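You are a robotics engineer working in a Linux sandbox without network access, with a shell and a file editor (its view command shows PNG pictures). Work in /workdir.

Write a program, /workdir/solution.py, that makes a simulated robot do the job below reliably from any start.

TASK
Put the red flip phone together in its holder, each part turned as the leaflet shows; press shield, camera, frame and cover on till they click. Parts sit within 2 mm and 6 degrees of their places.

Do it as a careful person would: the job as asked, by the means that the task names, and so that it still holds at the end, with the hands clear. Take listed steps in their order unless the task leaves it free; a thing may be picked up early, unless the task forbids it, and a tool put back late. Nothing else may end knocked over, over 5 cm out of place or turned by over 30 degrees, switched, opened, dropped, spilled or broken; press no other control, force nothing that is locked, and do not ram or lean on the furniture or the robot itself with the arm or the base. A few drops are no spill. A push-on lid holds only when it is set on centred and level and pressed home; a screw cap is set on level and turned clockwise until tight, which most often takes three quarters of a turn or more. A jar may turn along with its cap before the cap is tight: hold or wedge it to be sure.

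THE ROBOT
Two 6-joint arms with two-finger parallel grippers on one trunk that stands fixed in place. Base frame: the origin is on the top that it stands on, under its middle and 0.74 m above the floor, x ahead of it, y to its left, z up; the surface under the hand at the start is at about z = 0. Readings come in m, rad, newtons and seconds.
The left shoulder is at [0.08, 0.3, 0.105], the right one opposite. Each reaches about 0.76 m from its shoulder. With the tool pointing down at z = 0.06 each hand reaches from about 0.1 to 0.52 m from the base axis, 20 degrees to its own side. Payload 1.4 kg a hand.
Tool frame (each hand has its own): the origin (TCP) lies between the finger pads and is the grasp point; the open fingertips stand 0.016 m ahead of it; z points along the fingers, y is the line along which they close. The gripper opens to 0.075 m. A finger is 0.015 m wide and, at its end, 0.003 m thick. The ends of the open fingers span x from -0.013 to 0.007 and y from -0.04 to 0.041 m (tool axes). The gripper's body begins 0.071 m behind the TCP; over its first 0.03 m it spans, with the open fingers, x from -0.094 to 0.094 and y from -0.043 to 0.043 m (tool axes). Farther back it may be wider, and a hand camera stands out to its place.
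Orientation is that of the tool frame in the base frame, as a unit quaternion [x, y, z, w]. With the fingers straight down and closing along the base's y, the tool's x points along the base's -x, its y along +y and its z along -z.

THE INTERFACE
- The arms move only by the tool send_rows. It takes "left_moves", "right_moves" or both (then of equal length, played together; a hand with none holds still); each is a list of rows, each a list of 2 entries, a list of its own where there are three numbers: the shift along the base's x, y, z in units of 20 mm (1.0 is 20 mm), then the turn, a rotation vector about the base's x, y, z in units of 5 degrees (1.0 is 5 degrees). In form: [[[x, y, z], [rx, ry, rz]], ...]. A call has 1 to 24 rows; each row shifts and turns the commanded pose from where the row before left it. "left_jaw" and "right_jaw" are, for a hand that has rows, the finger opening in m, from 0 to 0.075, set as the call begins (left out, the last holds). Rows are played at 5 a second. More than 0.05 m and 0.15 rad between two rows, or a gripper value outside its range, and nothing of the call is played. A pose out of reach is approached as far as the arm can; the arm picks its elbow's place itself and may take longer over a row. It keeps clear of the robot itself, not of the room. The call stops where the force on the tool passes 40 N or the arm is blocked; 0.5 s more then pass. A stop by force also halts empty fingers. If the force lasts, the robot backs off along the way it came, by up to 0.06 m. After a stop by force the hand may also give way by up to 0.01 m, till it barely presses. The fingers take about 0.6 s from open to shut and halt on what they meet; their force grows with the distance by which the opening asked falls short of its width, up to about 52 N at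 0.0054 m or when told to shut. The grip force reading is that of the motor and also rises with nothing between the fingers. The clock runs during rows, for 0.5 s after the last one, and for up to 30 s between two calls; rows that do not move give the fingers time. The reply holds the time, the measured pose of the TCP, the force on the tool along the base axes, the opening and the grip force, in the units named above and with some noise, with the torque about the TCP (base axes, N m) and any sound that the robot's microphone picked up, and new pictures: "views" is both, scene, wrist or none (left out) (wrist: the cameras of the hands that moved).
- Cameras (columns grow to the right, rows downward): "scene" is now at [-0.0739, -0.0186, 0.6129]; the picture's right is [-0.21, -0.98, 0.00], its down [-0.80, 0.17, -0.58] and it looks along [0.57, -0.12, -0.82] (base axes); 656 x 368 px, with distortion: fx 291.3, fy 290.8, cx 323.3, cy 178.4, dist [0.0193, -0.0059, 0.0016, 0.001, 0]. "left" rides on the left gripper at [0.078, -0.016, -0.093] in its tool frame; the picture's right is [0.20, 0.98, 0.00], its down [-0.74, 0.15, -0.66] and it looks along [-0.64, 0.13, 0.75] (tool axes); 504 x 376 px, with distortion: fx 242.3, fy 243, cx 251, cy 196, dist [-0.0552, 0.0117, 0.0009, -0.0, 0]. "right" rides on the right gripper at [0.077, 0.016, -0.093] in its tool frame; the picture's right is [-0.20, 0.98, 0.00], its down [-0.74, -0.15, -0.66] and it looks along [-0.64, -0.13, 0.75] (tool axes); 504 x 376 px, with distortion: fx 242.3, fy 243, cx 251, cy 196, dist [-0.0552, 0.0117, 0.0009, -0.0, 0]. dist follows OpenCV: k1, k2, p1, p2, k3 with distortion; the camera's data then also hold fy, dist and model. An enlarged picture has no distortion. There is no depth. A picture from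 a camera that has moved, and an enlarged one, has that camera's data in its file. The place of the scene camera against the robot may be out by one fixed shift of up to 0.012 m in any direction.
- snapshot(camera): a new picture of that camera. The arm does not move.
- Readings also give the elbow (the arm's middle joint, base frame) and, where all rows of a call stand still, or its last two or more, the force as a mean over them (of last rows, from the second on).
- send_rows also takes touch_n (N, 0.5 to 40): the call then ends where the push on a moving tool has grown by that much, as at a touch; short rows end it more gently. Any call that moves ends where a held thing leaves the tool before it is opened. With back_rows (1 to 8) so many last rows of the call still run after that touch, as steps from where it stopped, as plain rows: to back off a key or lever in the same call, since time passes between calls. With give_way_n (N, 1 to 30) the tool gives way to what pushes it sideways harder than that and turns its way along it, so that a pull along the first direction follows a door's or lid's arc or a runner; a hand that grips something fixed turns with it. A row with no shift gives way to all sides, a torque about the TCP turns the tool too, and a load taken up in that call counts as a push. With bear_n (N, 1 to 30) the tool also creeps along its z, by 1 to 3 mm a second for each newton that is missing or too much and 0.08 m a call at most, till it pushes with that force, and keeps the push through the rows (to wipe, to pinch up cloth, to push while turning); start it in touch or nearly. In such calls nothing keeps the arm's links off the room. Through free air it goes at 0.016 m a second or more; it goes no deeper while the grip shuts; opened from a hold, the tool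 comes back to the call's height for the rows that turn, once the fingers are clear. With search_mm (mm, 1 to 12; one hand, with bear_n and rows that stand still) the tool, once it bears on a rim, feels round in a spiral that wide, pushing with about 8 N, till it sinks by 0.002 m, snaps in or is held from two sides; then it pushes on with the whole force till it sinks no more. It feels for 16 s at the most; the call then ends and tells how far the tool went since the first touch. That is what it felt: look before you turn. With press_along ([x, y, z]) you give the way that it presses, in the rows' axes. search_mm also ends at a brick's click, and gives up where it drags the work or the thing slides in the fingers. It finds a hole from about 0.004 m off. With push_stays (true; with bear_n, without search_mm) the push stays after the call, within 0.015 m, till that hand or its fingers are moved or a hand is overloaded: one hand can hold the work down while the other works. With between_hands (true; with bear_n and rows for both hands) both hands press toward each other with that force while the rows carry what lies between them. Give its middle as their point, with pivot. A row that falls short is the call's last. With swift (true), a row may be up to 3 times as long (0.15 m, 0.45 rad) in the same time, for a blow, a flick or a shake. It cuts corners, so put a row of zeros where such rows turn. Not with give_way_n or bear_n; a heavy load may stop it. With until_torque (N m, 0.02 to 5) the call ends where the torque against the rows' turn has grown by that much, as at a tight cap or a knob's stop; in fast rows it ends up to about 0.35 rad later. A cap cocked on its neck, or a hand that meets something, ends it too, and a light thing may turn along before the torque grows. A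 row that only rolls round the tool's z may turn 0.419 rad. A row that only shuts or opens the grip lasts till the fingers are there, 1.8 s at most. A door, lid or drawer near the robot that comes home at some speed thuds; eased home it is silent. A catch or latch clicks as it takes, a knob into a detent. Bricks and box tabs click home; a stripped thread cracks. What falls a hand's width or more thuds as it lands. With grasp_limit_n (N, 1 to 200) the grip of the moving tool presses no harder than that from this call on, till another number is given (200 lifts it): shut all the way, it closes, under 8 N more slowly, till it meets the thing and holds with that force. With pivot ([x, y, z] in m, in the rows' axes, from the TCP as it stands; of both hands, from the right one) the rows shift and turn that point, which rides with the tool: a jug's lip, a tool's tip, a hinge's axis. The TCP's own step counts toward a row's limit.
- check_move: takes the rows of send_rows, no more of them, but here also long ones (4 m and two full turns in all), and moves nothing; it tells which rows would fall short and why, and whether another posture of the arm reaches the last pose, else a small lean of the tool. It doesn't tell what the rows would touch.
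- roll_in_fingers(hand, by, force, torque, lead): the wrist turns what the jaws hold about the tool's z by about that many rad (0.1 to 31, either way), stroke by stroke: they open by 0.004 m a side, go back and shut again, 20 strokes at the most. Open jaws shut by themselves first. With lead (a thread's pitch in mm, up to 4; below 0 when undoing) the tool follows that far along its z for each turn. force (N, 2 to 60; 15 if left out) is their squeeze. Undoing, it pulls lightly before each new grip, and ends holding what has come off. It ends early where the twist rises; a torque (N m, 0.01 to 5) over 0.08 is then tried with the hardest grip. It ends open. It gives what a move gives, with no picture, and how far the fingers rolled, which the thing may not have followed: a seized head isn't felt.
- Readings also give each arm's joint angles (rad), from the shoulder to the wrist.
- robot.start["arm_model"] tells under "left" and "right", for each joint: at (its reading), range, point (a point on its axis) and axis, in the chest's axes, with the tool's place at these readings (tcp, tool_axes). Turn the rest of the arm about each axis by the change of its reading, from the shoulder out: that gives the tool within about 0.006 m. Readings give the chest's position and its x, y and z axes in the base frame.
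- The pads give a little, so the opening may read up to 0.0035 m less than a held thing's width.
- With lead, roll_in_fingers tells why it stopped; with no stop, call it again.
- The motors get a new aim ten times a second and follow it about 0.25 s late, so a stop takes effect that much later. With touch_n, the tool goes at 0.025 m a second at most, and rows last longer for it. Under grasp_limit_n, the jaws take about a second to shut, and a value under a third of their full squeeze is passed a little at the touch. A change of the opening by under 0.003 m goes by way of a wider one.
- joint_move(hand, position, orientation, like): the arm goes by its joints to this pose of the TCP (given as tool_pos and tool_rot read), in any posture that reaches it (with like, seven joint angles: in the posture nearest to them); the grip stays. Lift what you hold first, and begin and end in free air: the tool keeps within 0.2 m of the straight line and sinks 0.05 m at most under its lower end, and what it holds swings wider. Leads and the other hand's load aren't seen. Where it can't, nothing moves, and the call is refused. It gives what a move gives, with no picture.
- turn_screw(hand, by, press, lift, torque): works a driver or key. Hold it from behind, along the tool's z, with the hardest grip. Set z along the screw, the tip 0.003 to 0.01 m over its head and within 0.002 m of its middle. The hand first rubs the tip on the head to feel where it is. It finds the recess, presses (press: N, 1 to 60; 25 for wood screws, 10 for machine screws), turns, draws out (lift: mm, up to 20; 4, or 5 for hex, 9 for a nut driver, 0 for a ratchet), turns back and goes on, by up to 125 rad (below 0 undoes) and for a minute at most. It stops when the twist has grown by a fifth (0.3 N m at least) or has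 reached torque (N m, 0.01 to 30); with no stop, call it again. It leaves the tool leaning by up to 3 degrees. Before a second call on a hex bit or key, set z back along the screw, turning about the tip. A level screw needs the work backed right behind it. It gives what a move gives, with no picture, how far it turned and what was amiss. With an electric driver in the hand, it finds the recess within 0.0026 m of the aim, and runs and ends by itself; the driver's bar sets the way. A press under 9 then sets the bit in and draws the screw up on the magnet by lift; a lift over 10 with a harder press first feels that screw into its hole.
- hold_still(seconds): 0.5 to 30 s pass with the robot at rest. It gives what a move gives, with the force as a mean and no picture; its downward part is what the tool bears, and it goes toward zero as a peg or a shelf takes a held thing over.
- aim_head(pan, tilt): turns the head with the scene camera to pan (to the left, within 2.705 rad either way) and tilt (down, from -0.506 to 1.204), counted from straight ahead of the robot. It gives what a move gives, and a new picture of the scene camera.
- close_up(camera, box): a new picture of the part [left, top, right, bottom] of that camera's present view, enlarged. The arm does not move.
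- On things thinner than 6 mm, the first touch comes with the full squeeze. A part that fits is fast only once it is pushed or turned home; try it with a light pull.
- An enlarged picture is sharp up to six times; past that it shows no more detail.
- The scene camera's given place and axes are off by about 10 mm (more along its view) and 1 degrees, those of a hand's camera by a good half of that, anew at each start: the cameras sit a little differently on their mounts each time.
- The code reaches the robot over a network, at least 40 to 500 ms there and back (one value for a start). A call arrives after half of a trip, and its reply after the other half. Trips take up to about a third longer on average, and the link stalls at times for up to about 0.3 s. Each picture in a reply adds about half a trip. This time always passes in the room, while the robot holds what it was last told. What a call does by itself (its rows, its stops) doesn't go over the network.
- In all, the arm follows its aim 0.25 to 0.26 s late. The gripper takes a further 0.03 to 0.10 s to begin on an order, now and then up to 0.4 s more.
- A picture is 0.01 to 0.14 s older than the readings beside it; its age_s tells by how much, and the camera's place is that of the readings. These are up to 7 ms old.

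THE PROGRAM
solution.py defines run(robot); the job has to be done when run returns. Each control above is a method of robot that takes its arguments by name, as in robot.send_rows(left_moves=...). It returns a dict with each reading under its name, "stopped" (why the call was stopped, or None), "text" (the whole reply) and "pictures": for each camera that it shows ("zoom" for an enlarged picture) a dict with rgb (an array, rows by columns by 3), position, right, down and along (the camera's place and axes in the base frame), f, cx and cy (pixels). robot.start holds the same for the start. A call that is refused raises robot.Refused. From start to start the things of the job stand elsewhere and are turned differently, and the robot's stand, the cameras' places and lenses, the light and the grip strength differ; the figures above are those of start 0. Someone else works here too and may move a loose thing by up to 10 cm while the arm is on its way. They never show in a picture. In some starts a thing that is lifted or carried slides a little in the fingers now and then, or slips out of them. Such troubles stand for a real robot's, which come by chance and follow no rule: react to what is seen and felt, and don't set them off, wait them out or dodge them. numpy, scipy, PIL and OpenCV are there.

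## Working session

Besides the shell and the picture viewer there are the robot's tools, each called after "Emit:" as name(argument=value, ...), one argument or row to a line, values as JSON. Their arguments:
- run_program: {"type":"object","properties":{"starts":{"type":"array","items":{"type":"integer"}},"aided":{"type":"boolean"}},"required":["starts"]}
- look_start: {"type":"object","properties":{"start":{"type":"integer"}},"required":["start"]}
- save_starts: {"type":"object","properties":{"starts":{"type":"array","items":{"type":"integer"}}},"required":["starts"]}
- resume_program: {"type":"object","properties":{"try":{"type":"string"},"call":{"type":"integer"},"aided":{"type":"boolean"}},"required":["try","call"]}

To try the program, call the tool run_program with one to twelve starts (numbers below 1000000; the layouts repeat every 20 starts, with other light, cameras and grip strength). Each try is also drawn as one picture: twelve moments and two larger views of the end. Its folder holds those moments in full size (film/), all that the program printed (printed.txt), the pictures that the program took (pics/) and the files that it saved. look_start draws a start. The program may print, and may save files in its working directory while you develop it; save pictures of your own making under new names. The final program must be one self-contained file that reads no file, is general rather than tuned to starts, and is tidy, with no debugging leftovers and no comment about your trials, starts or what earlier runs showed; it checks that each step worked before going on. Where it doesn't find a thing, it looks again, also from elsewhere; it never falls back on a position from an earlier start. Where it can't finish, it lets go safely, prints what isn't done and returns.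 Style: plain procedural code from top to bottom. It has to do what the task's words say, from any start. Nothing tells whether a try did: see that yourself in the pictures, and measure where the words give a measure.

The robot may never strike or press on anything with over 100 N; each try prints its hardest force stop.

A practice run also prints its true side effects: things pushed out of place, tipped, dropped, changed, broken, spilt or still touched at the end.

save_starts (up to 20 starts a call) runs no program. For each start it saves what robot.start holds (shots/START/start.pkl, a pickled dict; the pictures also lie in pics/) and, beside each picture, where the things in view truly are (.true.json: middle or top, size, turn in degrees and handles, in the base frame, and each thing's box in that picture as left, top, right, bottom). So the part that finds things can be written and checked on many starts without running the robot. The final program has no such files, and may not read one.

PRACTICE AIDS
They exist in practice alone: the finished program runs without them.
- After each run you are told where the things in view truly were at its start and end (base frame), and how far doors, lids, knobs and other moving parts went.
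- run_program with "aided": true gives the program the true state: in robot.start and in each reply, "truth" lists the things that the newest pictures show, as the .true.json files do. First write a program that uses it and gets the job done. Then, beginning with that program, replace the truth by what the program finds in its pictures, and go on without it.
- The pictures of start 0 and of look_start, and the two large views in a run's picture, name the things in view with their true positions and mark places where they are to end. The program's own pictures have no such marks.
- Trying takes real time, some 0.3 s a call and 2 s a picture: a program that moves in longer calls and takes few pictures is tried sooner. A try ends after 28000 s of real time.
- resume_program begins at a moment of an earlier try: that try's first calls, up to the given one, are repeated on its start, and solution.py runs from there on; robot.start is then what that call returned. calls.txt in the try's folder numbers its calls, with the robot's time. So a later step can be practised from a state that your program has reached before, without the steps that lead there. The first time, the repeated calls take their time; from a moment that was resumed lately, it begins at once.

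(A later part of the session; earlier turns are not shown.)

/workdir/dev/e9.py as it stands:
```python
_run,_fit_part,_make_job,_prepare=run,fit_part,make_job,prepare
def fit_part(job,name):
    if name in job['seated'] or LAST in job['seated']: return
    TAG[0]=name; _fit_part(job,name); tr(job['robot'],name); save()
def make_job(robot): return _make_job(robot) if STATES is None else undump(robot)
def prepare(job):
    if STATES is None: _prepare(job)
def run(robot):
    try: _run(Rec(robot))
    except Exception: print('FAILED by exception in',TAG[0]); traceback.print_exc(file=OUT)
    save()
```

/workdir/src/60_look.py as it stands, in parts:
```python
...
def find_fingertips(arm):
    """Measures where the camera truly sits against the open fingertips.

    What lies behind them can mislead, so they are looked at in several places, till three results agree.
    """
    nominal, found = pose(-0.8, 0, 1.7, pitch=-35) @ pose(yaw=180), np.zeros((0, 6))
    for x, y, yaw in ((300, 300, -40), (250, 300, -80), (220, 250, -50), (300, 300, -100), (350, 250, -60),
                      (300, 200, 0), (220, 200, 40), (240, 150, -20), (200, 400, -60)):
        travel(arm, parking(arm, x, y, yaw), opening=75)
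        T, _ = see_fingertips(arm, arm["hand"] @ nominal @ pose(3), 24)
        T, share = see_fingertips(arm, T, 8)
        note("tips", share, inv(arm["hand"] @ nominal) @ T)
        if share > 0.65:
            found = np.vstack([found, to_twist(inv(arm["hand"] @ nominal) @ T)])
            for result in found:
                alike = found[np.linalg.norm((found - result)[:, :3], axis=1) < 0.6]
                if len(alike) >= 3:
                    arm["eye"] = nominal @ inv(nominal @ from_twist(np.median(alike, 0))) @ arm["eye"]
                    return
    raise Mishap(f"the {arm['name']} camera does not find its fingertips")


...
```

Emit:
run_program(
  starts=[84,86,87,81],
)

```text
start 84: the program ran to its end; ended at 67 s after 45 calls; force stops 0; side effects: none; picture: runs/036_start84/film.png
truly, at the start (base frame, m): flip phone housing middle [0.223, -0.001, 0.007], turned 9.0 degrees; key mat middle [0.401, 0.201, 0.015], turned -72.0 degrees; circuit board middle [0.376, 0.277, 0.015], turned -72.0 degrees; sim card middle [0.436, -0.149, 0.013], turned -106.0 degrees; ringer middle [0.422, -0.197, 0.015], turned -106.0 degrees; flat battery middle [0.406, -0.254, 0.016], turned -106.0 degrees; shield can middle [0.462, -0.06, 0.014], turned -106.0 degrees; camera module middle [0.448, -0.106, 0.016], turned -106.0 degrees; middle frame middle [0.246, -0.309, 0.005], turned 22.0 degrees; battery cover middle [0.35, 0.357, 0.015], turned -72.0 degrees; wide parts rest middle [0.376, 0.277, 0.007], turned -72.0 degrees; narrow parts rest middle [0.433, -0.16, 0.007], turned -106.0 degrees; case hood middle [0.41, 0.565, 0.04], turned -90.0 degrees; leaflet middle [0.616, 0.0, 0.133], turned -92.0 degrees; board rest middle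 [0.46, 0.675, 0.007], turned -90.0 degrees
truly, at the end (base frame, m): flip phone housing middle [0.223, -0.001, 0.007], turned 9.0 degrees; key mat middle [0.401, 0.201, 0.015], turned -72.0 degrees; circuit board middle [0.376, 0.277, 0.015], turned -72.0 degrees; sim card middle [0.436, -0.149, 0.013], turned -106.0 degrees; ringer middle [0.422, -0.197, 0.015], turned -106.0 degrees; flat battery middle [0.406, -0.254, 0.016], turned -106.0 degrees; shield can middle [0.462, -0.06, 0.014], turned -106.0 degrees; camera module middle [0.448, -0.106, 0.016], turned -106.0 degrees; middle frame middle [0.246, -0.309, 0.005], turned 22.0 degrees; battery cover middle [0.35, 0.357, 0.015], turned -72.0 degrees; wide parts rest middle [0.376, 0.277, 0.007], turned -72.0 degrees; case hood middle [0.41, 0.565, 0.04], turned -90.0 degrees; narrow parts rest middle [0.433, -0.16, 0.007], turned -106.0 degrees; usb board middle [0.46, 0.675, 0.02], turned -90.0 degrees; board rest middle [0.46, 0.675, 0.007], turned -90.0 degrees
Not fitted: housing, key mat, board, shield, camera, sim, frame, ringer, battery, cover

start 86: the program ran to its end; ended at 68 s after 45 calls; force stops 0; side effects: none; picture: runs/036_start86/film.png
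truly, at the start (base frame, m): flip phone housing middle [0.146, 0.069, 0.007], turned 121.0 degrees; key mat middle [0.349, 0.199, 0.015], turned -82.0 degrees; circuit board middle [0.338, 0.278, 0.015], turned -82.0 degrees; sim card middle [0.383, -0.115, 0.013], turned -85.0 degrees; ringer middle [0.388, -0.164, 0.015], turned -85.0 degrees; flat battery middle [0.393, -0.223, 0.016], turned -85.0 degrees; shield can middle [0.374, -0.022, 0.014], turned -85.0 degrees; camera module middle [0.379, -0.07, 0.016], turned -85.0 degrees; middle frame middle [0.276, -0.074, 0.005], turned 176.0 degrees; battery cover middle [0.326, 0.361, 0.015], turned -82.0 degrees; wide parts rest middle [0.338, 0.278, 0.007], turned -82.0 degrees; narrow parts rest middle [0.384, -0.125, 0.007], turned -85.0 degrees; leaflet middle [0.569, 0.059, 0.133], turned -92.0 degrees; case hood middle [0.36, 0.615, 0.04], turned -90.0 degrees; usb board middle [0.41, 0.725, 0.02], turned -90.0 degrees; board rest middle [0.41, 0.725, 0.007], turned -90.0 degrees
truly, at the end (base frame, m): flip phone housing middle [0.146, 0.069, 0.007], turned 121.0 degrees; key mat middle [0.349, 0.199, 0.015], turned -82.0 degrees; circuit board middle [0.338, 0.278, 0.015], turned -82.0 degrees; sim card middle [0.383, -0.115, 0.013], turned -85.0 degrees; ringer middle [0.388, -0.164, 0.015], turned -85.0 degrees; flat battery middle [0.393, -0.223, 0.016], turned -85.0 degrees; shield can middle [0.374, -0.022, 0.014], turned -85.0 degrees; camera module middle [0.379, -0.07, 0.016], turned -85.0 degrees; middle frame middle [0.276, -0.074, 0.005], turned 176.0 degrees; battery cover middle [0.326, 0.361, 0.015], turned -82.0 degrees; wide parts rest middle [0.338, 0.278, 0.007], turned -82.0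 degrees; narrow parts rest middle [0.384, -0.125, 0.007], turned -85.0 degrees; case hood middle [0.36, 0.615, 0.04], turned -90.0 degrees; usb board middle [0.41, 0.725, 0.02], turned -90.0 degrees; board rest middle [0.41, 0.725, 0.007], turned -90.0 degrees; leaflet middle [0.569, 0.059, 0.133], turned -92.0 degrees
Not fitted: housing, key mat, board, shield, camera, sim, frame, ringer, battery, cover

start 87: the program ran to its end; ended at 88 s after 57 calls; force stops 0; side effects: none; picture: runs/036_start87/film.png
truly, at the start (base frame, m): flip phone housing middle [0.229, 0.044, 0.007], turned 37.0 degrees; key mat middle [0.314, 0.19, 0.015], turned -87.0 degrees; circuit board middle [0.31, 0.27, 0.015], turned -87.0 degrees; sim card middle [0.447, -0.221, 0.013], turned -98.0 degrees; ringer middle [0.44, -0.27, 0.015], turned -98.0 degrees; flat battery middle [0.432, -0.329, 0.016], turned -98.0 degrees; shield can middle [0.46, -0.129, 0.014], turned -98.0 degrees; camera module middle [0.453, -0.176, 0.016], turned -98.0 degrees; middle frame middle [0.307, -0.21, 0.005], turned -107.0 degrees; battery cover middle [0.305, 0.354, 0.015], turned -87.0 degrees; narrow parts rest middle [0.446, -0.232, 0.007], turned -98.0 degrees; wide parts rest middle [0.31, 0.27, 0.007], turned -87.0 degrees; case hood middle [0.41, 0.565, 0.04], turned -90.0 degrees; leaflet middle [0.626, 0.081, 0.133], turned -91.0 degrees; contact plate middle [0.35, 0.685, 0.007], turned -90.0 degrees
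truly, at the end (base frame, m): flip phone housing middle [0.229, 0.044, 0.007], turned 37.0 degrees; key mat middle [0.314, 0.19, 0.015], turned -87.0 degrees; circuit board middle [0.31, 0.27, 0.015], turned -87.0 degrees; sim card middle [0.447, -0.221, 0.013], turned -98.0 degrees; ringer middle [0.44, -0.27, 0.015], turned -98.0 degrees; flat battery middle [0.432, -0.329, 0.016], turned -98.0 degrees; shield can middle [0.46, -0.129, 0.014], turned -98.0 degrees; camera module middle [0.453, -0.176, 0.016], turned -98.0 degrees; middle frame middle [0.307, -0.21, 0.005], turned -107.0 degrees; battery cover middle [0.305, 0.354, 0.015], turned -87.0 degrees; wide parts rest middle [0.31, 0.27, 0.007], turned -87.0 degrees; narrow parts rest middle [0.446, -0.232, 0.007], turned -98.0 degrees; case hood middle [0.41, 0.565, 0.04], turned -90.0 degrees; usb board middle [0.46, 0.675, 0.02], turned -90.0 degrees; board rest middle [0.46, 0.675, 0.007], turned -90.0 degrees
Not fitted: housing, key mat, board, shield, camera, sim, frame, ringer, battery, cover

start 81: the program ran to its end; ended at 79 s after 51 calls; force stops 0; side effects: none; picture: runs/036_start81/film.png
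truly, at the start (base frame, m): flip phone housing middle [0.225, 0.014, 0.007], turned 30.0 degrees; key mat middle [0.322, 0.178, 0.015], turned -63.0 degrees; circuit board middle [0.285, 0.25, 0.015], turned -63.0 degrees; sim card middle [0.405, -0.15, 0.013], turned -101.0 degrees; ringer middle [0.395, -0.199, 0.015], turned -101.0 degrees; flat battery middle [0.385, -0.257, 0.016], turned -101.0 degrees; shield can middle [0.422, -0.059, 0.014], turned -101.0 degrees; camera module middle [0.413, -0.106, 0.016], turned -101.0 degrees; middle frame middle [0.175, -0.183, 0.005], turned 122.0 degrees; battery cover middle [0.246, 0.324, 0.015], turned -63.0 degrees; wide parts rest middle [0.285, 0.25, 0.007], turned -63.0 degrees; narrow parts rest middle [0.403, -0.161, 0.007], turned -101.0 degrees; case hood middle [0.41, 0.565, 0.04], turned -90.0 degrees; leaflet middle [0.616, -0.029, 0.133], turned -92.0 degrees; contact plate middle [0.35, 0.685, 0.007], turned -90.0 degrees
truly, at the end (base frame, m): flip phone housing middle [0.225, 0.014, 0.007], turned 30.0 degrees; key mat middle [0.322, 0.178, 0.015], turned -63.0 degrees; circuit board middle [0.285, 0.25, 0.015], turned -63.0 degrees; sim card middle [0.405, -0.15, 0.013], turned -101.0 degrees; ringer middle [0.395, -0.199, 0.015], turned -101.0 degrees; flat battery middle [0.385, -0.257, 0.016], turned -101.0 degrees; shield can middle [0.422, -0.059, 0.014], turned -101.0 degrees; camera module middle [0.413, -0.106, 0.016], turned -101.0 degrees; middle frame middle [0.175, -0.183, 0.005], turned 122.0 degrees; battery cover middle [0.246, 0.324, 0.015], turned -63.0 degrees; wide parts rest middle [0.285, 0.25, 0.007], turned -63.0 degrees; case hood middle [0.41, 0.565, 0.04],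 turned -90.0 degrees; narrow parts rest middle [0.403, -0.161, 0.007], turned -101.0 degrees; usb board middle [0.46, 0.675, 0.02], turned -90.0 degrees; board rest middle [0.46, 0.675, 0.007], turned -90.0 degrees
Not fitted: housing, key mat, board, shield, camera, sim, frame, ringer, battery, cover
```

```bash
cd /workdir/runs; for d in 036*; do echo $d; cut -c1-90 $d/out.txt; done
```

```text
036_start81
5 tips 0.79 [4.11 0.13 -2.65 | 0.00 0.00 0.12]
10 tips 0.79 [4.10 0.13 -2.66 | 0.00 0.00 0.12]
15 tips 0.79 [4.08 0.12 -2.63 | 0.00 0.00 0.09]
20 tips 0.88 [6.51 8.34 1.98 | -0.00 0.00 0.12]
25 tips 0.86 [6.51 8.34 2.00 | -0.00 0.00 0.12]
30 tips 0.57 [2.06 9.08 13.83 | -0.00 0.00 3.15]
35 tips 0.88 [6.51 8.34 2.00 | -0.00 0.00 0.12]
45 holder 0.92 [376.63 49.68 6.61 | 0.16 0.17 0.44]
45 rest 0.80 [295.68 269.30 0.00 | 0.00 0.00 28.00]
45 rest 0.80 [415.26 -139.22 0.00 | 0.00 0.00 -10.00]
47 holder left 0.99 [373.41 25.46 2.52 | -2.06 -0.10 1.03]
50 holder right 0.99 [372.08 35.92 4.89 | 2.39 0.82 -1.26]
51 PRINT Not fitted: housing, key mat, board, shield, camera, sim, frame, ringer, battery,
036_start84
5 tips 0.81 [3.01 -2.88 1.70 | 0.00 0.00 0.19]
10 tips 0.80 [3.01 -2.87 1.67 | 0.00 0.00 0.18]
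15 tips 0.81 [3.01 -2.87 1.65 | 0.00 0.00 0.18]
20 tips 0.81 [1.64 -0.59 2.20 | -0.00 0.00 -0.55]
25 tips 0.80 [1.65 -0.58 2.20 | -0.00 0.00 -0.54]
30 tips 0.80 [1.66 -0.58 2.20 | -0.00 0.00 -0.54]
39 holder 0.91 [371.97 42.75 -4.95 | 0.95 0.59 0.56]
39 rest 0.79 [375.46 289.57 0.00 | 0.00 0.00 18.00]
39 rest 0.78 [429.83 -144.12 0.00 | 0.00 0.00 -16.00]
41 holder left 0.98 [370.03 27.58 3.73 | -2.56 1.51 -3.42]
44 holder right 0.94 [377.28 38.45 3.39 | 1.05 -2.51 3.19]
45 PRINT Not fitted: housing, key mat, board, shield, camera, sim, frame, ringer, battery,
036_start86
5 tips 0.80 [2.35 1.66 4.48 | 0.00 0.00 -0.78]
10 tips 0.79 [2.34 1.66 4.47 | 0.00 0.00 -0.79]
15 tips 0.80 [2.33 1.67 4.45 | 0.00 0.00 -0.81]
20 tips 0.79 [3.08 -1.42 -2.10 | -0.00 0.00 0.07]
25 tips 0.79 [3.08 -1.42 -2.10 | 0.00 0.00 0.06]
30 tips 0.79 [3.08 -1.42 -2.07 | -0.00 0.00 0.07]
39 holder 0.96 [302.46 79.45 35.60 | -0.05 0.18 -1.39]
39 rest 0.79 [348.16 280.51 0.00 | 0.00 0.00 7.50]
39 rest 0.79 [384.10 -121.50 0.00 | 0.00 0.00 4.00]
41 holder left 0.99 [326.32 81.08 0.85 | 1.27 -0.51 2.94]
44 holder right 0.96 [325.38 73.48 2.42 | -1.05 0.68 0.84]
45 PRINT Not fitted: housing, key mat, board, shield, camera, sim, frame, ringer, battery,
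036_start87
5 tips 0.73 [-2.47 -1.89 -9.04 | 0.00 0.00 0.47]
10 tips 0.82 [-2.19 -2.14 -9.57 | 0.00 0.00 0.05]
15 tips 0.80 [-2.21 -2.15 -9.54 | 0.00 0.00 0.03]
20 tips 0.82 [-2.20 -2.14 -9.58 | 0.00 0.00 0.05]
25 tips 0.63 [5.48 7.47 -3.23 | 0.00 -0.00 0.05]
30 tips 0.80 [-1.28 2.16 -12.40 | -0.00 0.00 -0.74]
35 tips 0.80 [-1.28 2.16 -12.42 | -0.00 0.00 -0.74]
40 tips 0.81 [-1.28 2.16 -12.41 | -0.00 0.00 -0.74]
51 holder 0.91 [371.89 41.55 16.71 | 0.35 0.15 0.20]
51 rest 0.79 [325.39 283.60 0.00 | 0.00 0.00 2.50]
51 rest 0.76 [458.79 -217.49 0.00 | 0.00 0.00 -8.00]
53 holder left 0.98 [373.06 26.00 2.62 | -2.14 0.57 1.94]
56 holder right 0.98 [377.12 31.25 2.05 | -0.71 -1.70 2.18]
57 PRINT Not fitted: housing, key mat, board, shield, camera, sim, frame, ringer, battery,
```

```bash
cd /workdir && sed -i 's/axis=1) < 0.6\]/axis=1) < 0.35]/' src/60_look.py && grep -n "0.35\]" src/60_look.py && ./build.sh dev/rec.py dev/e9.py; df -h . | tail -1
```

```text
83:                alike = found[np.linalg.norm((found - result)[:, :3], axis=1) < 0.35]
/dev/vda        252G  7.9G   74G  10% /
```

Emit:
run_program(
  starts=[90,91,92,93,94,95,96,97,98,99,103,104],
)

```text
start 90: the program ran to its end; ended at 964 s after 575 calls; force stops 0; side effects: none; picture: runs/037_start90/film.png
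truly, at the start (base frame, m): flip phone housing middle [0.192, -0.162, 0.007], turned 34.0 degrees; key mat middle [0.298, 0.168, 0.015], turned -63.0 degrees; circuit board middle [0.262, 0.239, 0.015], turned -63.0 degrees; sim card middle [0.362, -0.153, 0.013], turned -83.0 degrees; ringer middle [0.369, -0.202, 0.015], turned -83.0 degrees; flat battery middle [0.376, -0.261, 0.016], turned -83.0 degrees; shield can middle [0.351, -0.061, 0.014], turned -83.0 degrees; middle frame middle [0.393, -0.355, 0.005], turned 112.0 degrees; battery cover middle [0.223, 0.314, 0.015], turned -63.0 degrees; narrow parts rest middle [0.364, -0.164, 0.007], turned -83.0 degrees; wide parts rest middle [0.262, 0.239, 0.007], turned -63.0 degrees; case hood middle [0.31, 0.565, 0.04], turned -90.0 degrees; leaflet middle [0.529, 0.03, 0.133], turned -90.0 degrees; usb board middle [0.36, 0.675, 0.02], turned -90.0 degrees; board rest middle [0.36, 0.675, 0.007], turned -90.0 degrees; contact plate middle [0.25, 0.685, 0.007], turned -90.0 degrees
truly, at the end (base frame, m): flip phone housing middle [0.273, 0.03, 0.017], turned -90.0 degrees; camera module middle [0.311, 0.017, 0.026], turned -88.0 degrees; middle frame middle [0.27, 0.03, 0.026], turned -90.0 degrees; battery cover middle [0.27, 0.03, 0.03], turned -90.0 degrees; wide parts rest middle [0.262, 0.239, 0.007], turned -63.0 degrees; case hood middle [0.31, 0.565, 0.04], turned -90.0 degrees; narrow parts rest middle [0.364, -0.164, 0.007], turned -83.0 degrees; leaflet middle [0.529, 0.03, 0.133], turned -90.0 degrees
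The phone is put together.

start 91: the program ran to its end; ended at 1255 s after 834 calls; force stops 0; side effects: none; picture: runs/037_start91/film.png
truly, at the start (base frame, m): flip phone housing middle [0.283, -0.091, 0.007], turned -14.0 degrees; key mat middle [0.315, 0.161, 0.015], turned -68.0 degrees; circuit board middle [0.285, 0.235, 0.015], turned -68.0 degrees; sim card middle [0.454, -0.181, 0.013], turned -83.0 degrees; ringer middle [0.46, -0.231, 0.015], turned -83.0 degrees; flat battery middle [0.467, -0.289, 0.016], turned -83.0 degrees; shield can middle [0.443, -0.089, 0.014], turned -83.0 degrees; camera module middle [0.449, -0.136, 0.016], turned -83.0 degrees; middle frame middle [0.294, -0.299, 0.005], turned 68.0 degrees; battery cover middle [0.253, 0.313, 0.015], turned -68.0 degrees; narrow parts rest middle [0.456, -0.192, 0.007], turned -83.0 degrees; wide parts rest middle [0.285, 0.235, 0.007], turned -68.0 degrees; case hood middle [0.41, 0.565, 0.04], turned -90.0 degrees; leaflet middle [0.629, 0.03, 0.133], turned -90.0 degrees; contact plate middle [0.35, 0.685, 0.007], turned -90.0 degrees
truly, at the end (base frame, m): flip phone housing middle [0.373, 0.03, 0.017], turned -90.0 degrees; camera module middle [0.41, 0.017, 0.026], turned -91.0 degrees; middle frame middle [0.37, 0.03, 0.026], turned -90.0 degrees; battery cover middle [0.37, 0.03, 0.03], turned -90.0 degrees; wide parts rest middle [0.285, 0.234, 0.007], turned -68.0 degrees; case hood middle [0.41, 0.565, 0.04], turned -90.0 degrees; narrow parts rest middle [0.456, -0.192, 0.007], turned -83.0 degrees; usb board middle [0.46, 0.675, 0.02], turned -90.0 degrees; board rest middle [0.46, 0.675, 0.007], turned -90.0 degrees
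key mat: stopped in row 10 (left hand): the held thing left the tool; the commanded pose i
key mat: the key mat is not in the hand as it was
sim: the fingers have not shut on the sim
battery: stopped in row 15 (right hand): the held thing left the tool; the commanded pose 
cover: the fingers have not shut on the cover
The phone is put together.

start 92: the program ran to its end; ended at 846 s after 583 calls; force stops 0; side effects: none; picture: runs/037_start92/film.png
truly, at the start (base frame, m): flip phone housing middle [0.245, 0.123, 0.007], turned -10.0 degrees; key mat middle [0.398, 0.154, 0.015], turned -100.0 degrees; circuit board middle [0.411, 0.233, 0.015], turned -100.0 degrees; sim card middle [0.463, -0.175, 0.013], turned -89.0 degrees; ringer middle [0.463, -0.225, 0.015], turned -89.0 degrees; flat battery middle [0.464, -0.284, 0.016], turned -89.0 degrees; shield can middle [0.462, -0.082, 0.014], turned -89.0 degrees; camera module middle [0.462, -0.13, 0.016], turned -89.0 degrees; middle frame middle [0.252, -0.299, 0.005], turned 2.0 degrees; battery cover middle [0.425, 0.316, 0.015], turned -100.0 degrees; wide parts rest middle [0.411, 0.233, 0.007], turned -100.0 degrees; narrow parts rest middle [0.463, -0.186, 0.007], turned -89.0 degrees; case hood middle [0.41, 0.565, 0.04], turned -90.0 degrees; leaflet middle [0.612, 0.037, 0.133], turned -91.0 degrees; contact plate middle [0.35, 0.685, 0.007], turned -90.0 degrees
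truly, at the end (base frame, m): flip phone housing middle [0.373, 0.03, 0.017], turned -90.0 degrees; key mat middle [0.356, 0.03, 0.02], turned -89.0 degrees; circuit board middle [0.371, 0.03, 0.024], turned -90.0 degrees; camera module middle [0.411, 0.017, 0.026], turned -92.0 degrees; middle frame middle [0.37, 0.03, 0.026], turned -90.0 degrees; battery cover middle [0.37, 0.03, 0.03], turned -90.0 degrees; wide parts rest middle [0.411, 0.233, 0.007], turned -100.0 degrees; case hood middle [0.41, 0.565, 0.04], turned -90.0 degrees; narrow parts rest middle [0.463, -0.186, 0.007], turned -89.0 degrees; usb board middle [0.46, 0.675, 0.02], turned -90.0 degrees; board rest middle [0.46, 0.675, 0.007], turned -90.0 degrees
The phone is put together.

start 93: the program ran to its end; ended at 1501 s after 800 calls; force stops 0; side effects: none; picture: runs/037_start93/film.png
truly, at the start (base frame, m): flip phone housing middle [0.288, -0.138, 0.007], turned -70.0 degrees; key mat middle [0.305, 0.186, 0.015], turned -84.0 degrees; circuit board middle [0.296, 0.266, 0.015], turned -84.0 degrees; sim card middle [0.425, -0.191, 0.013], turned -90.0 degrees; ringer middle [0.426, -0.241, 0.015], turned -90.0 degrees; flat battery middle [0.426, -0.3, 0.016], turned -90.0 degrees; shield can middle [0.424, -0.098, 0.014], turned -90.0 degrees; camera module middle [0.425, -0.146, 0.016], turned -90.0 degrees; middle frame middle [0.214, 0.041, 0.005], turned -162.0 degrees; battery cover middle [0.287, 0.349, 0.015], turned -84.0 degrees; narrow parts rest middle [0.425, -0.202, 0.007], turned -90.0 degrees; wide parts rest middle [0.296, 0.266, 0.007], turned -84.0 degrees; case hood middle [0.41, 0.565, 0.04], turned -90.0 degrees; leaflet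 middle [0.622, 0.016, 0.133], turned -89.0 degrees; board rest middle [0.46, 0.675, 0.007], turned -90.0 degrees; contact plate middle [0.35, 0.685, 0.007], turned -90.0 degrees
truly, at the end (base frame, m): flip phone housing middle [0.373, 0.029, 0.017], turned -90.0 degrees; circuit board middle [0.371, 0.03, 0.024], turned -90.0 degrees; camera module middle [0.411, 0.016, 0.026], turned -90.0 degrees; middle frame middle [0.371, 0.03, 0.026], turned -90.0 degrees; battery cover middle [0.371, 0.03, 0.03], turned -90.0 degrees; wide parts rest middle [0.296, 0.266, 0.007], turned -84.0 degrees; narrow parts rest middle [0.425, -0.202, 0.007], turned -90.0 degrees; case hood middle [0.41, 0.565, 0.04], turned -90.0 degrees; contact plate middle [0.35, 0.685, 0.007], turned -90.0 degrees; usb board middle [0.46, 0.675, 0.02], turned -90.0 degrees; board rest middle [0.46, 0.675, 0.007], turned -90.0 degrees
key mat: the fingers have not shut on the key mat
key mat: the fingers have not shut on the key mat
The phone is put together.

start 94: the program ran to its end; ended at 1014 s after 507 calls; force stops 0; side effects: none; picture: runs/037_start94/film.png
truly, at the start (base frame, m): flip phone housing middle [0.285, -0.026, 0.007], turned 179.0 degrees; key mat middle [0.382, 0.223, 0.015], turned -54.0 degrees; circuit board middle [0.334, 0.288, 0.015], turned -54.0 degrees; sim card middle [0.439, -0.135, 0.013], turned -83.0 degrees; ringer middle [0.445, -0.184, 0.015], turned -83.0 degrees; flat battery middle [0.453, -0.243, 0.016], turned -83.0 degrees; shield can middle [0.427, -0.042, 0.014], turned -83.0 degrees; camera module middle [0.433, -0.09, 0.016], turned -83.0 degrees; middle frame middle [0.276, -0.203, 0.005], turned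 103.0 degrees; battery cover middle [0.285, 0.355, 0.015], turned -54.0 degrees; wide parts rest middle [0.334, 0.288, 0.007], turned -54.0 degrees; narrow parts rest middle [0.44, -0.146, 0.007], turned -83.0 degrees; leaflet middle [0.614, 0.068, 0.133], turned -88.0 degrees; case hood middle [0.41, 0.615, 0.04], turned -90.0 degrees; usb board middle [0.46, 0.725, 0.02], turned -90.0 degrees; board rest middle [0.46, 0.725, 0.007], turned -90.0 degrees
truly, at the end (base frame, m): flip phone housing middle [0.372, 0.08, 0.017], turned -90.0 degrees; key mat middle [0.355, 0.08, 0.02], turned -90.0 degrees; circuit board middle [0.369, 0.08, 0.024], turned -90.0 degrees; sim card middle [0.338, 0.079, 0.023], turned -90.0 degrees; ringer middle [0.463, 0.085, 0.002], turned 165.0 degrees; flat battery middle [0.453, -0.243, 0.016], turned -83.0 degrees; middle frame middle [0.37, 0.08, 0.026], turned -90.0 degrees; battery cover middle [0.285, 0.355, 0.015], turned -54.0 degrees; wide parts rest middle [0.334, 0.288, 0.007], turned -54.0 degrees; narrow parts rest middle [0.44, -0.146, 0.007], turned -83.0 degrees; case hood middle [0.41, 0.615, 0.04], turned -90.0 degrees; usb board middle [0.46, 0.725, 0.02], turned -90.0 degrees; board rest middle [0.46, 0.725, 0.007], turned -90.0 degrees; leaflet middle [0.614, 0.068, 0.133], turned -88.0 degrees
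ringer: a place is out of reach
ringer: a place is out of reach
ringer: a place is out of reach
ringer: there is no room to put the ringer down
ringer: there is no room to put the ringer down
ringer: there is no room to put the ringer down
ringer: there is no room to put the ringer down
ringer: there is no room to put the ringer down
ringer: there is no room to put the ringer down
ringer: there is no room to put the ringer down
ringer: there is no room to put the ringer down
ringer: there is no room to put the ringer down
the ringer could not be fitted
there is no room to put the ringer down
there is no room to put the ringer down
Not fitted: ringer, battery, cover

start 95: the program ran to its end; ended at 1059 s after 666 calls; force stops 0; side effects: none; picture: runs/037_start95/film.png
truly, at the start (base frame, m): flip phone housing middle [0.297, -0.131, 0.007], turned 100.0 degrees; key mat middle [0.365, 0.23, 0.015], turned -101.0 degrees; circuit board middle [0.381, 0.309, 0.015], turned -101.0 degrees; sim card middle [0.466, -0.099, 0.013], turned -89.0 degrees; ringer middle [0.466, -0.149, 0.015], turned -89.0 degrees; flat battery middle [0.466, -0.208, 0.016], turned -89.0 degrees; shield can middle [0.465, -0.006, 0.014], turned -89.0 degrees; camera module middle [0.465, -0.054, 0.016], turned -89.0 degrees; middle frame middle [0.188, 0.012, 0.005], turned -60.0 degrees; battery cover middle [0.397, 0.391, 0.015], turned -101.0 degrees; wide parts rest middle [0.381, 0.309, 0.007], turned -101.0 degrees; narrow parts rest middle [0.466, -0.11, 0.007], turned -89.0 degrees; leaflet middle [0.616, 0.143, 0.133], turned -88.0 degrees; case hood middle [0.41, 0.615, 0.04], turned -90.0 degrees; usb board middle [0.46, 0.725, 0.02], turned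 -90.0 degrees
truly, at the end (base frame, m): flip phone housing middle [0.373, 0.079, 0.017], turned -90.0 degrees; key mat middle [0.356, 0.079, 0.02], turned -90.0 degrees; circuit board middle [0.37, 0.079, 0.024], turned -90.0 degrees; camera module middle [0.41, 0.066, 0.026], turned -90.0 degrees; middle frame middle [0.37, 0.08, 0.026], turned -90.0 degrees; battery cover middle [0.37, 0.08, 0.03], turned -90.0 degrees; wide parts rest middle [0.381, 0.309, 0.007], turned -101.0 degrees; case hood middle [0.41, 0.615, 0.04], turned -90.0 degrees; narrow parts rest middle [0.466, -0.11, 0.007], turned -89.0 degrees; leaflet middle [0.616, 0.143, 0.133], turned -88.0 degrees; usb board middle [0.46, 0.725, 0.02], turned -90.0 degrees; board rest middle [0.46, 0.725, 0.007], turned -90.0 degrees
ringer: stopped in row 4 (right hand): the held thing left the tool; the commanded pose is
ringer: the ringer is not in the hand as it was
ringer: the fingers have not shut on the ringer
The phone is put together.

start 96: the program ran to its end; ended at 1181 s after 749 calls; force stops 0; side effects: none; picture: runs/037_start96/film.png
truly, at the start (base frame, m): flip phone housing middle [0.465, -0.303, 0.007], turned 94.0 degrees; key mat middle [0.288, 0.212, 0.015], turned -69.0 degrees; circuit board middle [0.259, 0.287, 0.015], turned -69.0 degrees; sim card middle [0.389, -0.104, 0.013], turned -95.0 degrees; ringer middle [0.385, -0.154, 0.015], turned -95.0 degrees; flat battery middle [0.379, -0.213, 0.016], turned -95.0 degrees; shield can middle [0.398, -0.012, 0.014], turned -95.0 degrees; middle frame middle [0.206, -0.039, 0.005], turned -159.0 degrees; battery cover middle [0.229, 0.365, 0.015], turned -69.0 degrees; wide parts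 rest middle [0.259, 0.287, 0.007], turned -69.0 degrees; narrow parts rest middle [0.388, -0.115, 0.007], turned -95.0 degrees; leaflet middle [0.579, 0.08, 0.133], turned -90.0 degrees; case hood middle [0.36, 0.615, 0.04], turned -90.0 degrees; usb board middle [0.41, 0.725, 0.02], turned -90.0 degrees; board rest middle [0.41, 0.725, 0.007], turned -90.0 degrees
truly, at the end (base frame, m): flip phone housing middle [0.323, 0.079, 0.017], turned -90.0 degrees; camera module middle [0.361, 0.066, 0.026], turned -92.0 degrees; middle frame middle [0.321, 0.08, 0.026], turned -90.0 degrees; battery cover middle [0.321, 0.08, 0.03], turned -90.0 degrees; wide parts rest middle [0.259, 0.287, 0.007], turned -69.0 degrees; case hood middle [0.36, 0.615, 0.04], turned -90.0 degrees; narrow parts rest middle [0.388, -0.115, 0.007], turned -95.0 degrees; leaflet middle [0.579, 0.08, 0.133], turned -90.0 degrees
ringer: the fingers have not shut on the ringer
ringer: the fingers have not shut on the ringer
cover: stopped in row 21 (left hand): the held thing left the tool; the commanded pose is 
cover: the cover is not in the hand as it was
The phone is put together.

start 97: the program ran to its end; ended at 901 s after 570 calls; force stops 0; side effects: none; picture: runs/037_start97/film.png
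truly, at the start (base frame, m): flip phone housing middle [0.192, 0.085, 0.007], turned -34.0 degrees; key mat middle [0.432, 0.208, 0.015], turned -85.0 degrees; circuit board middle [0.425, 0.287, 0.015], turned -85.0 degrees; sim card middle [0.454, -0.109, 0.013], turned -92.0 degrees; ringer middle [0.452, -0.159, 0.015], turned -92.0 degrees; flat battery middle [0.451, -0.218, 0.016], turned -92.0 degrees; shield can middle [0.457, -0.016, 0.014], turned -92.0 degrees; camera module middle [0.455, -0.064, 0.016], turned -92.0 degrees; middle frame middle [0.28, -0.061, 0.005], turned -120.0 degrees; battery cover middle [0.418, 0.371, 0.015], turned -85.0 degrees; wide parts rest middle [0.425, 0.287, 0.007], turned -85.0 degrees; narrow parts rest middle [0.454, -0.12, 0.007], turned -92.0 degrees; leaflet middle [0.622, 0.095, 0.133], turned -91.0 degrees; case hood middle [0.41, 0.615, 0.04], turned -90.0 degrees
truly, at the end (base frame, m): flip phone housing middle [0.373, 0.079, 0.017], turned -90.0 degrees; key mat middle [0.356, 0.079, 0.02], turned -90.0 degrees; circuit board middle [0.37, 0.079, 0.024], turned -90.0 degrees; camera module middle [0.41, 0.066, 0.026], turned -90.0 degrees; middle frame middle [0.371, 0.08, 0.026], turned -90.0 degrees; battery cover middle [0.371, 0.08, 0.03], turned -90.0 degrees; wide parts rest middle [0.425, 0.287, 0.007], turned -85.0 degrees; case hood middle [0.41, 0.615, 0.04], turned -90.0 degrees; narrow parts rest middle [0.454, -0.12, 0.007], turned -92.0 degrees; usb board middle [0.46, 0.725, 0.02], turned -90.0 degrees; leaflet middle [0.622, 0.095, 0.133], turned -91.0 degrees
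shield: the fingers have not shut on the shield
The phone is put together.

start 98: the program ran to its end; ended at 1629 s after 840 calls; force stops 0; side effects: none; picture: runs/037_start98/film.png
truly, at the start (base frame, m): flip phone housing middle [0.196, -0.033, 0.007], turned 33.0 degrees; key mat middle [0.344, 0.211, 0.015], turned -64.0 degrees; circuit board middle [0.309, 0.283, 0.015], turned -64.0 degrees; sim card middle [0.412, -0.096, 0.013], turned -87.0 degrees; ringer middle [0.415, -0.146, 0.015], turned -87.0 degrees; flat battery middle [0.418, -0.204, 0.016], turned -87.0 degrees; shield can middle [0.408, -0.003, 0.014], turned -87.0 degrees; middle frame middle [0.294, -0.236, 0.005], turned -21.0 degrees; battery cover middle [0.271, 0.358, 0.015], turned -64.0 degrees; wide parts rest middle [0.309, 0.283, 0.007], turned -64.0 degrees; narrow parts rest middle [0.413, -0.107, 0.007], turned -87.0 degrees; leaflet middle [0.569, 0.039, 0.133], turned -90.0 degrees; case hood middle [0.36, 0.615, 0.04], turned -90.0 degrees; usb board middle [0.41, 0.725, 0.02], turned -90.0 degrees; board rest middle [0.41, 0.725, 0.007], turned -90.0 degrees
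truly, at the end (base frame, m): flip phone housing middle [0.323, 0.081, 0.017], turned -90.0 degrees; key mat middle [0.306, 0.081, 0.02], turned -90.0 degrees; circuit board middle [0.32, 0.081, 0.024], turned -90.0 degrees; sim card middle [0.289, 0.08, 0.023], turned -90.0 degrees; ringer middle [0.416, -0.151, 0.014], turned -118.0 degrees; flat battery middle [0.418, -0.203, 0.016], turned -87.0 degrees; middle frame middle [0.321, 0.081, 0.026], turned -90.0 degrees; battery cover middle [0.271, 0.358, 0.015], turned -64.0 degrees; wide parts rest middle [0.309, 0.283, 0.007], turned -64.0 degrees; case hood middle [0.36, 0.615, 0.04], turned -90.0 degrees; narrow parts rest middle [0.413, -0.105, 0.007], turned -87.0 degrees; leaflet middle [0.569, 0.039, 0.133], turned -90.0 degrees
sim: the sim is no longer where it was
ringer: the fingers have not shut on the ringer
ringer: the ringer is not to be found within reach
ringer: the ringer is not to be found within reach
ringer: the ringer is not to be found within reach
ringer: the ringer is not to be found within reach
ringer: the ringer is not to be found within reach
ringer: the ringer is not to be found within reach
ringer: the ringer is not to be found within reach
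ringer: the ringer is not to be found within reach
ringer: the ringer is not to be found within reach
ringer: the ringer is not to be found within reach
ringer: the ringer is not to be found within reach
the ringer could not be fitted
Not fitted: ringer, battery, cover

start 99: the program ran to its end; ended at 872 s after 543 calls; force stops 0; side effects: none; picture: runs/037_start99/film.png
truly, at the start (base frame, m): flip phone housing middle [0.265, -0.316, 0.007], turned 76.0 degrees; key mat middle [0.272, 0.093, 0.015], turned -72.0 degrees; circuit board middle [0.247, 0.169, 0.015], turned -72.0 degrees; sim card middle [0.414, -0.256, 0.013], turned -90.0 degrees; ringer middle [0.414, -0.306, 0.015], turned -90.0 degrees; flat battery middle [0.415, -0.365, 0.016], turned -90.0 degrees; shield can middle [0.413, -0.163, 0.014], turned -90.0 degrees; camera module middle [0.414, -0.211, 0.016], turned -90.0 degrees; middle frame middle [0.228, -0.189, 0.005], turned -176.0 degrees; battery cover middle [0.222, 0.249, 0.015], turned -72.0 degrees; narrow parts rest middle [0.414, -0.267, 0.007], turned -90.0 degrees; case hood middle [0.36, 0.465, 0.04], turned -90.0 degrees; wide parts rest middle [0.247, 0.169, 0.007], turned -72.0 degrees; leaflet middle [0.571, -0.058, 0.133], turned -89.0 degrees; usb board middle [0.41, 0.575, 0.02], turned -90.0 degrees; board rest middle [0.41, 0.575, 0.007], turned -90.0 degrees
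truly, at the end (base frame, m): flip phone housing middle [0.323, -0.071, 0.017], turned -90.0 degrees; camera module middle [0.36, -0.084, 0.026], turned -90.0 degrees; middle frame middle [0.321, -0.07, 0.026], turned -90.0 degrees; battery cover middle [0.321, -0.07, 0.03], turned -90.0 degrees; case hood middle [0.36, 0.465, 0.04], turned -90.0 degrees; narrow parts rest middle [0.414, -0.267, 0.007], turned -90.0 degrees; wide parts rest middle [0.247, 0.169, 0.007], turned -72.0 degrees; contact plate middle [0.3, 0.585, 0.007], turned -90.0 degrees; usb board middle [0.41, 0.575, 0.02], turned -90.0 degrees; board rest middle [0.41, 0.575, 0.007], turned -90.0 degrees; leaflet middle [0.571, -0.058, 0.133], turned -89.0 degrees
The phone is put together.

start 103: the program ran to its end; ended at 1262 s after 697 calls; force stops 4, the hardest at 60 N; side effects: none; picture: runs/037_start103/film.png
truly, at the start (base frame, m): flip phone housing middle [0.189, -0.069, 0.007], turned 79.0 degrees; key mat middle [0.383, 0.133, 0.015], turned -104.0 degrees; circuit board middle [0.402, 0.211, 0.015], turned -104.0 degrees; sim card middle [0.465, -0.214, 0.013], turned -90.0 degrees; ringer middle [0.465, -0.264, 0.015], turned -90.0 degrees; flat battery middle [0.465, -0.323, 0.016], turned -90.0 degrees; shield can middle [0.465, -0.121, 0.014], turned -90.0 degrees; camera module middle [0.465, -0.169, 0.016], turned -90.0 degrees; middle frame middle [0.335, -0.169, 0.005], turned -67.0 degrees; battery cover middle [0.422, 0.293, 0.015], turned -104.0 degrees; wide parts rest middle [0.402, 0.211, 0.007], turned -104.0 degrees; narrow parts rest middle [0.465, -0.225, 0.007], turned -90.0 degrees; case hood middle [0.41, 0.515, 0.04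], turned -90.0 degrees; leaflet middle [0.624, -0.023, 0.133], turned -91.0 degrees; contact plate middle [0.35, 0.635, 0.007], turned -90.0 degrees
truly, at the end (base frame, m): flip phone housing middle [0.373, -0.02, 0.017], turned -90.0 degrees; key mat middle [0.357, -0.021, 0.02], turned -90.0 degrees; circuit board middle [0.37, -0.02, 0.024], turned -90.0 degrees; sim card middle [0.339, -0.02, 0.023], turned -89.0 degrees; ringer middle [0.405, -0.012, 0.028], turned -89.0 degrees; flat battery middle [0.46, -0.236, 0.007], turned -93.0 degrees; camera module middle [0.451, -0.148, 0.007], turned 32.0 degrees; middle frame middle [0.37, -0.02, 0.026], turned -90.0 degrees; battery cover middle [0.422, 0.293, 0.015], turned -104.0 degrees; case hood middle [0.41, 0.515, 0.04], turned -90.0 degrees; wide parts rest middle [0.402, 0.211, 0.007], turned -104.0 degrees; narrow parts rest middle [0.466, -0.224, 0.007], turned -90.0 degrees; contact plate middle [0.35, 0.635, 0.007], turned -90.0 degrees; usb board middle [0.46, 0.625, 0.02], turned -90.0 degrees; board rest middle [0.46, 0.625, 0.007], turned -90.0 degrees
camera: the camera is not in the hand as it was
camera: stopped in row 1 (right hand): the held thing left the tool; the commanded pose is
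camera: the camera is not in the hand as it was
camera: the fingers have not shut on the camera
battery: stopped in row 7 (right hand): the held thing left the tool; the commanded pose i
battery: the battery is not in the hand as it was
battery: the fingers have not shut on the battery
battery: the battery is no longer where it was
battery: stopped in row 6 (right hand): the force on the tool passed its limit at 40 N (th
battery: stopped in row 7 (right hand): the force on the tool passed its limit at 60 N (th
battery: stopped in row 6 (right hand): the force on the tool passed its limit at 57 N (th
battery: stopped in row 7 (right hand): the force on the tool passed its limit at 44 N (th
battery: the battery is not to be found within reach
battery: the battery is no longer where it was
battery: the fingers do not get round the battery
battery: the fingers do not get round the battery
the battery could not be fitted
Not fitted: battery, cover

start 104: the program ran to its end; ended at 999 s after 629 calls; force stops 0; side effects: none; picture: runs/037_start104/film.png
truly, at the start (base frame, m): flip phone housing middle [0.223, -0.001, 0.007], turned 9.0 degrees; key mat middle [0.401, 0.201, 0.015], turned -72.0 degrees; circuit board middle [0.376, 0.277, 0.015], turned -72.0 degrees; sim card middle [0.436, -0.149, 0.013], turned -106.0 degrees; ringer middle [0.422, -0.197, 0.015], turned -106.0 degrees; flat battery middle [0.406, -0.254, 0.016], turned -106.0 degrees; shield can middle [0.462, -0.06, 0.014], turned -106.0 degrees; camera module middle [0.448, -0.106, 0.016], turned -106.0 degrees; middle frame middle [0.246, -0.309, 0.005], turned 22.0 degrees; battery cover middle [0.35, 0.357, 0.015], turned -72.0 degrees; wide parts rest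 middle [0.376, 0.277, 0.007], turned -72.0 degrees; narrow parts rest middle [0.433, -0.16, 0.007], turned -106.0 degrees; case hood middle [0.41, 0.565, 0.04], turned -90.0 degrees; leaflet middle [0.616, 0.0, 0.133], turned -92.0 degrees; contact plate middle [0.35, 0.685, 0.007], turned -90.0 degrees
truly, at the end (base frame, m): flip phone housing middle [0.373, 0.029, 0.017], turned -90.0 degrees; key mat middle [0.357, 0.029, 0.02], turned -90.0 degrees; circuit board middle [0.37, 0.029, 0.024], turned -90.0 degrees; camera module middle [0.41, 0.016, 0.026], turned -89.0 degrees; middle frame middle [0.371, 0.03, 0.026], turned -90.0 degrees; battery cover middle [0.371, 0.03, 0.03], turned -90.0 degrees; wide parts rest middle [0.376, 0.277, 0.007], turned -72.0 degrees; case hood middle [0.41, 0.565, 0.04], turned -90.0 degrees; narrow parts rest middle [0.433, -0.16, 0.007], turned -106.0 degrees; usb board middle [0.46, 0.675, 0.02], turned -90.0 degrees; board rest middle [0.46, 0.675, 0.007], turned -90.0 degrees
key mat: stopped in row 5 (left hand): the held thing left the tool; the commanded pose is
key mat: the key mat is not in the hand as it was
key mat: the fingers have not shut on the key mat
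The phone is put together.
```

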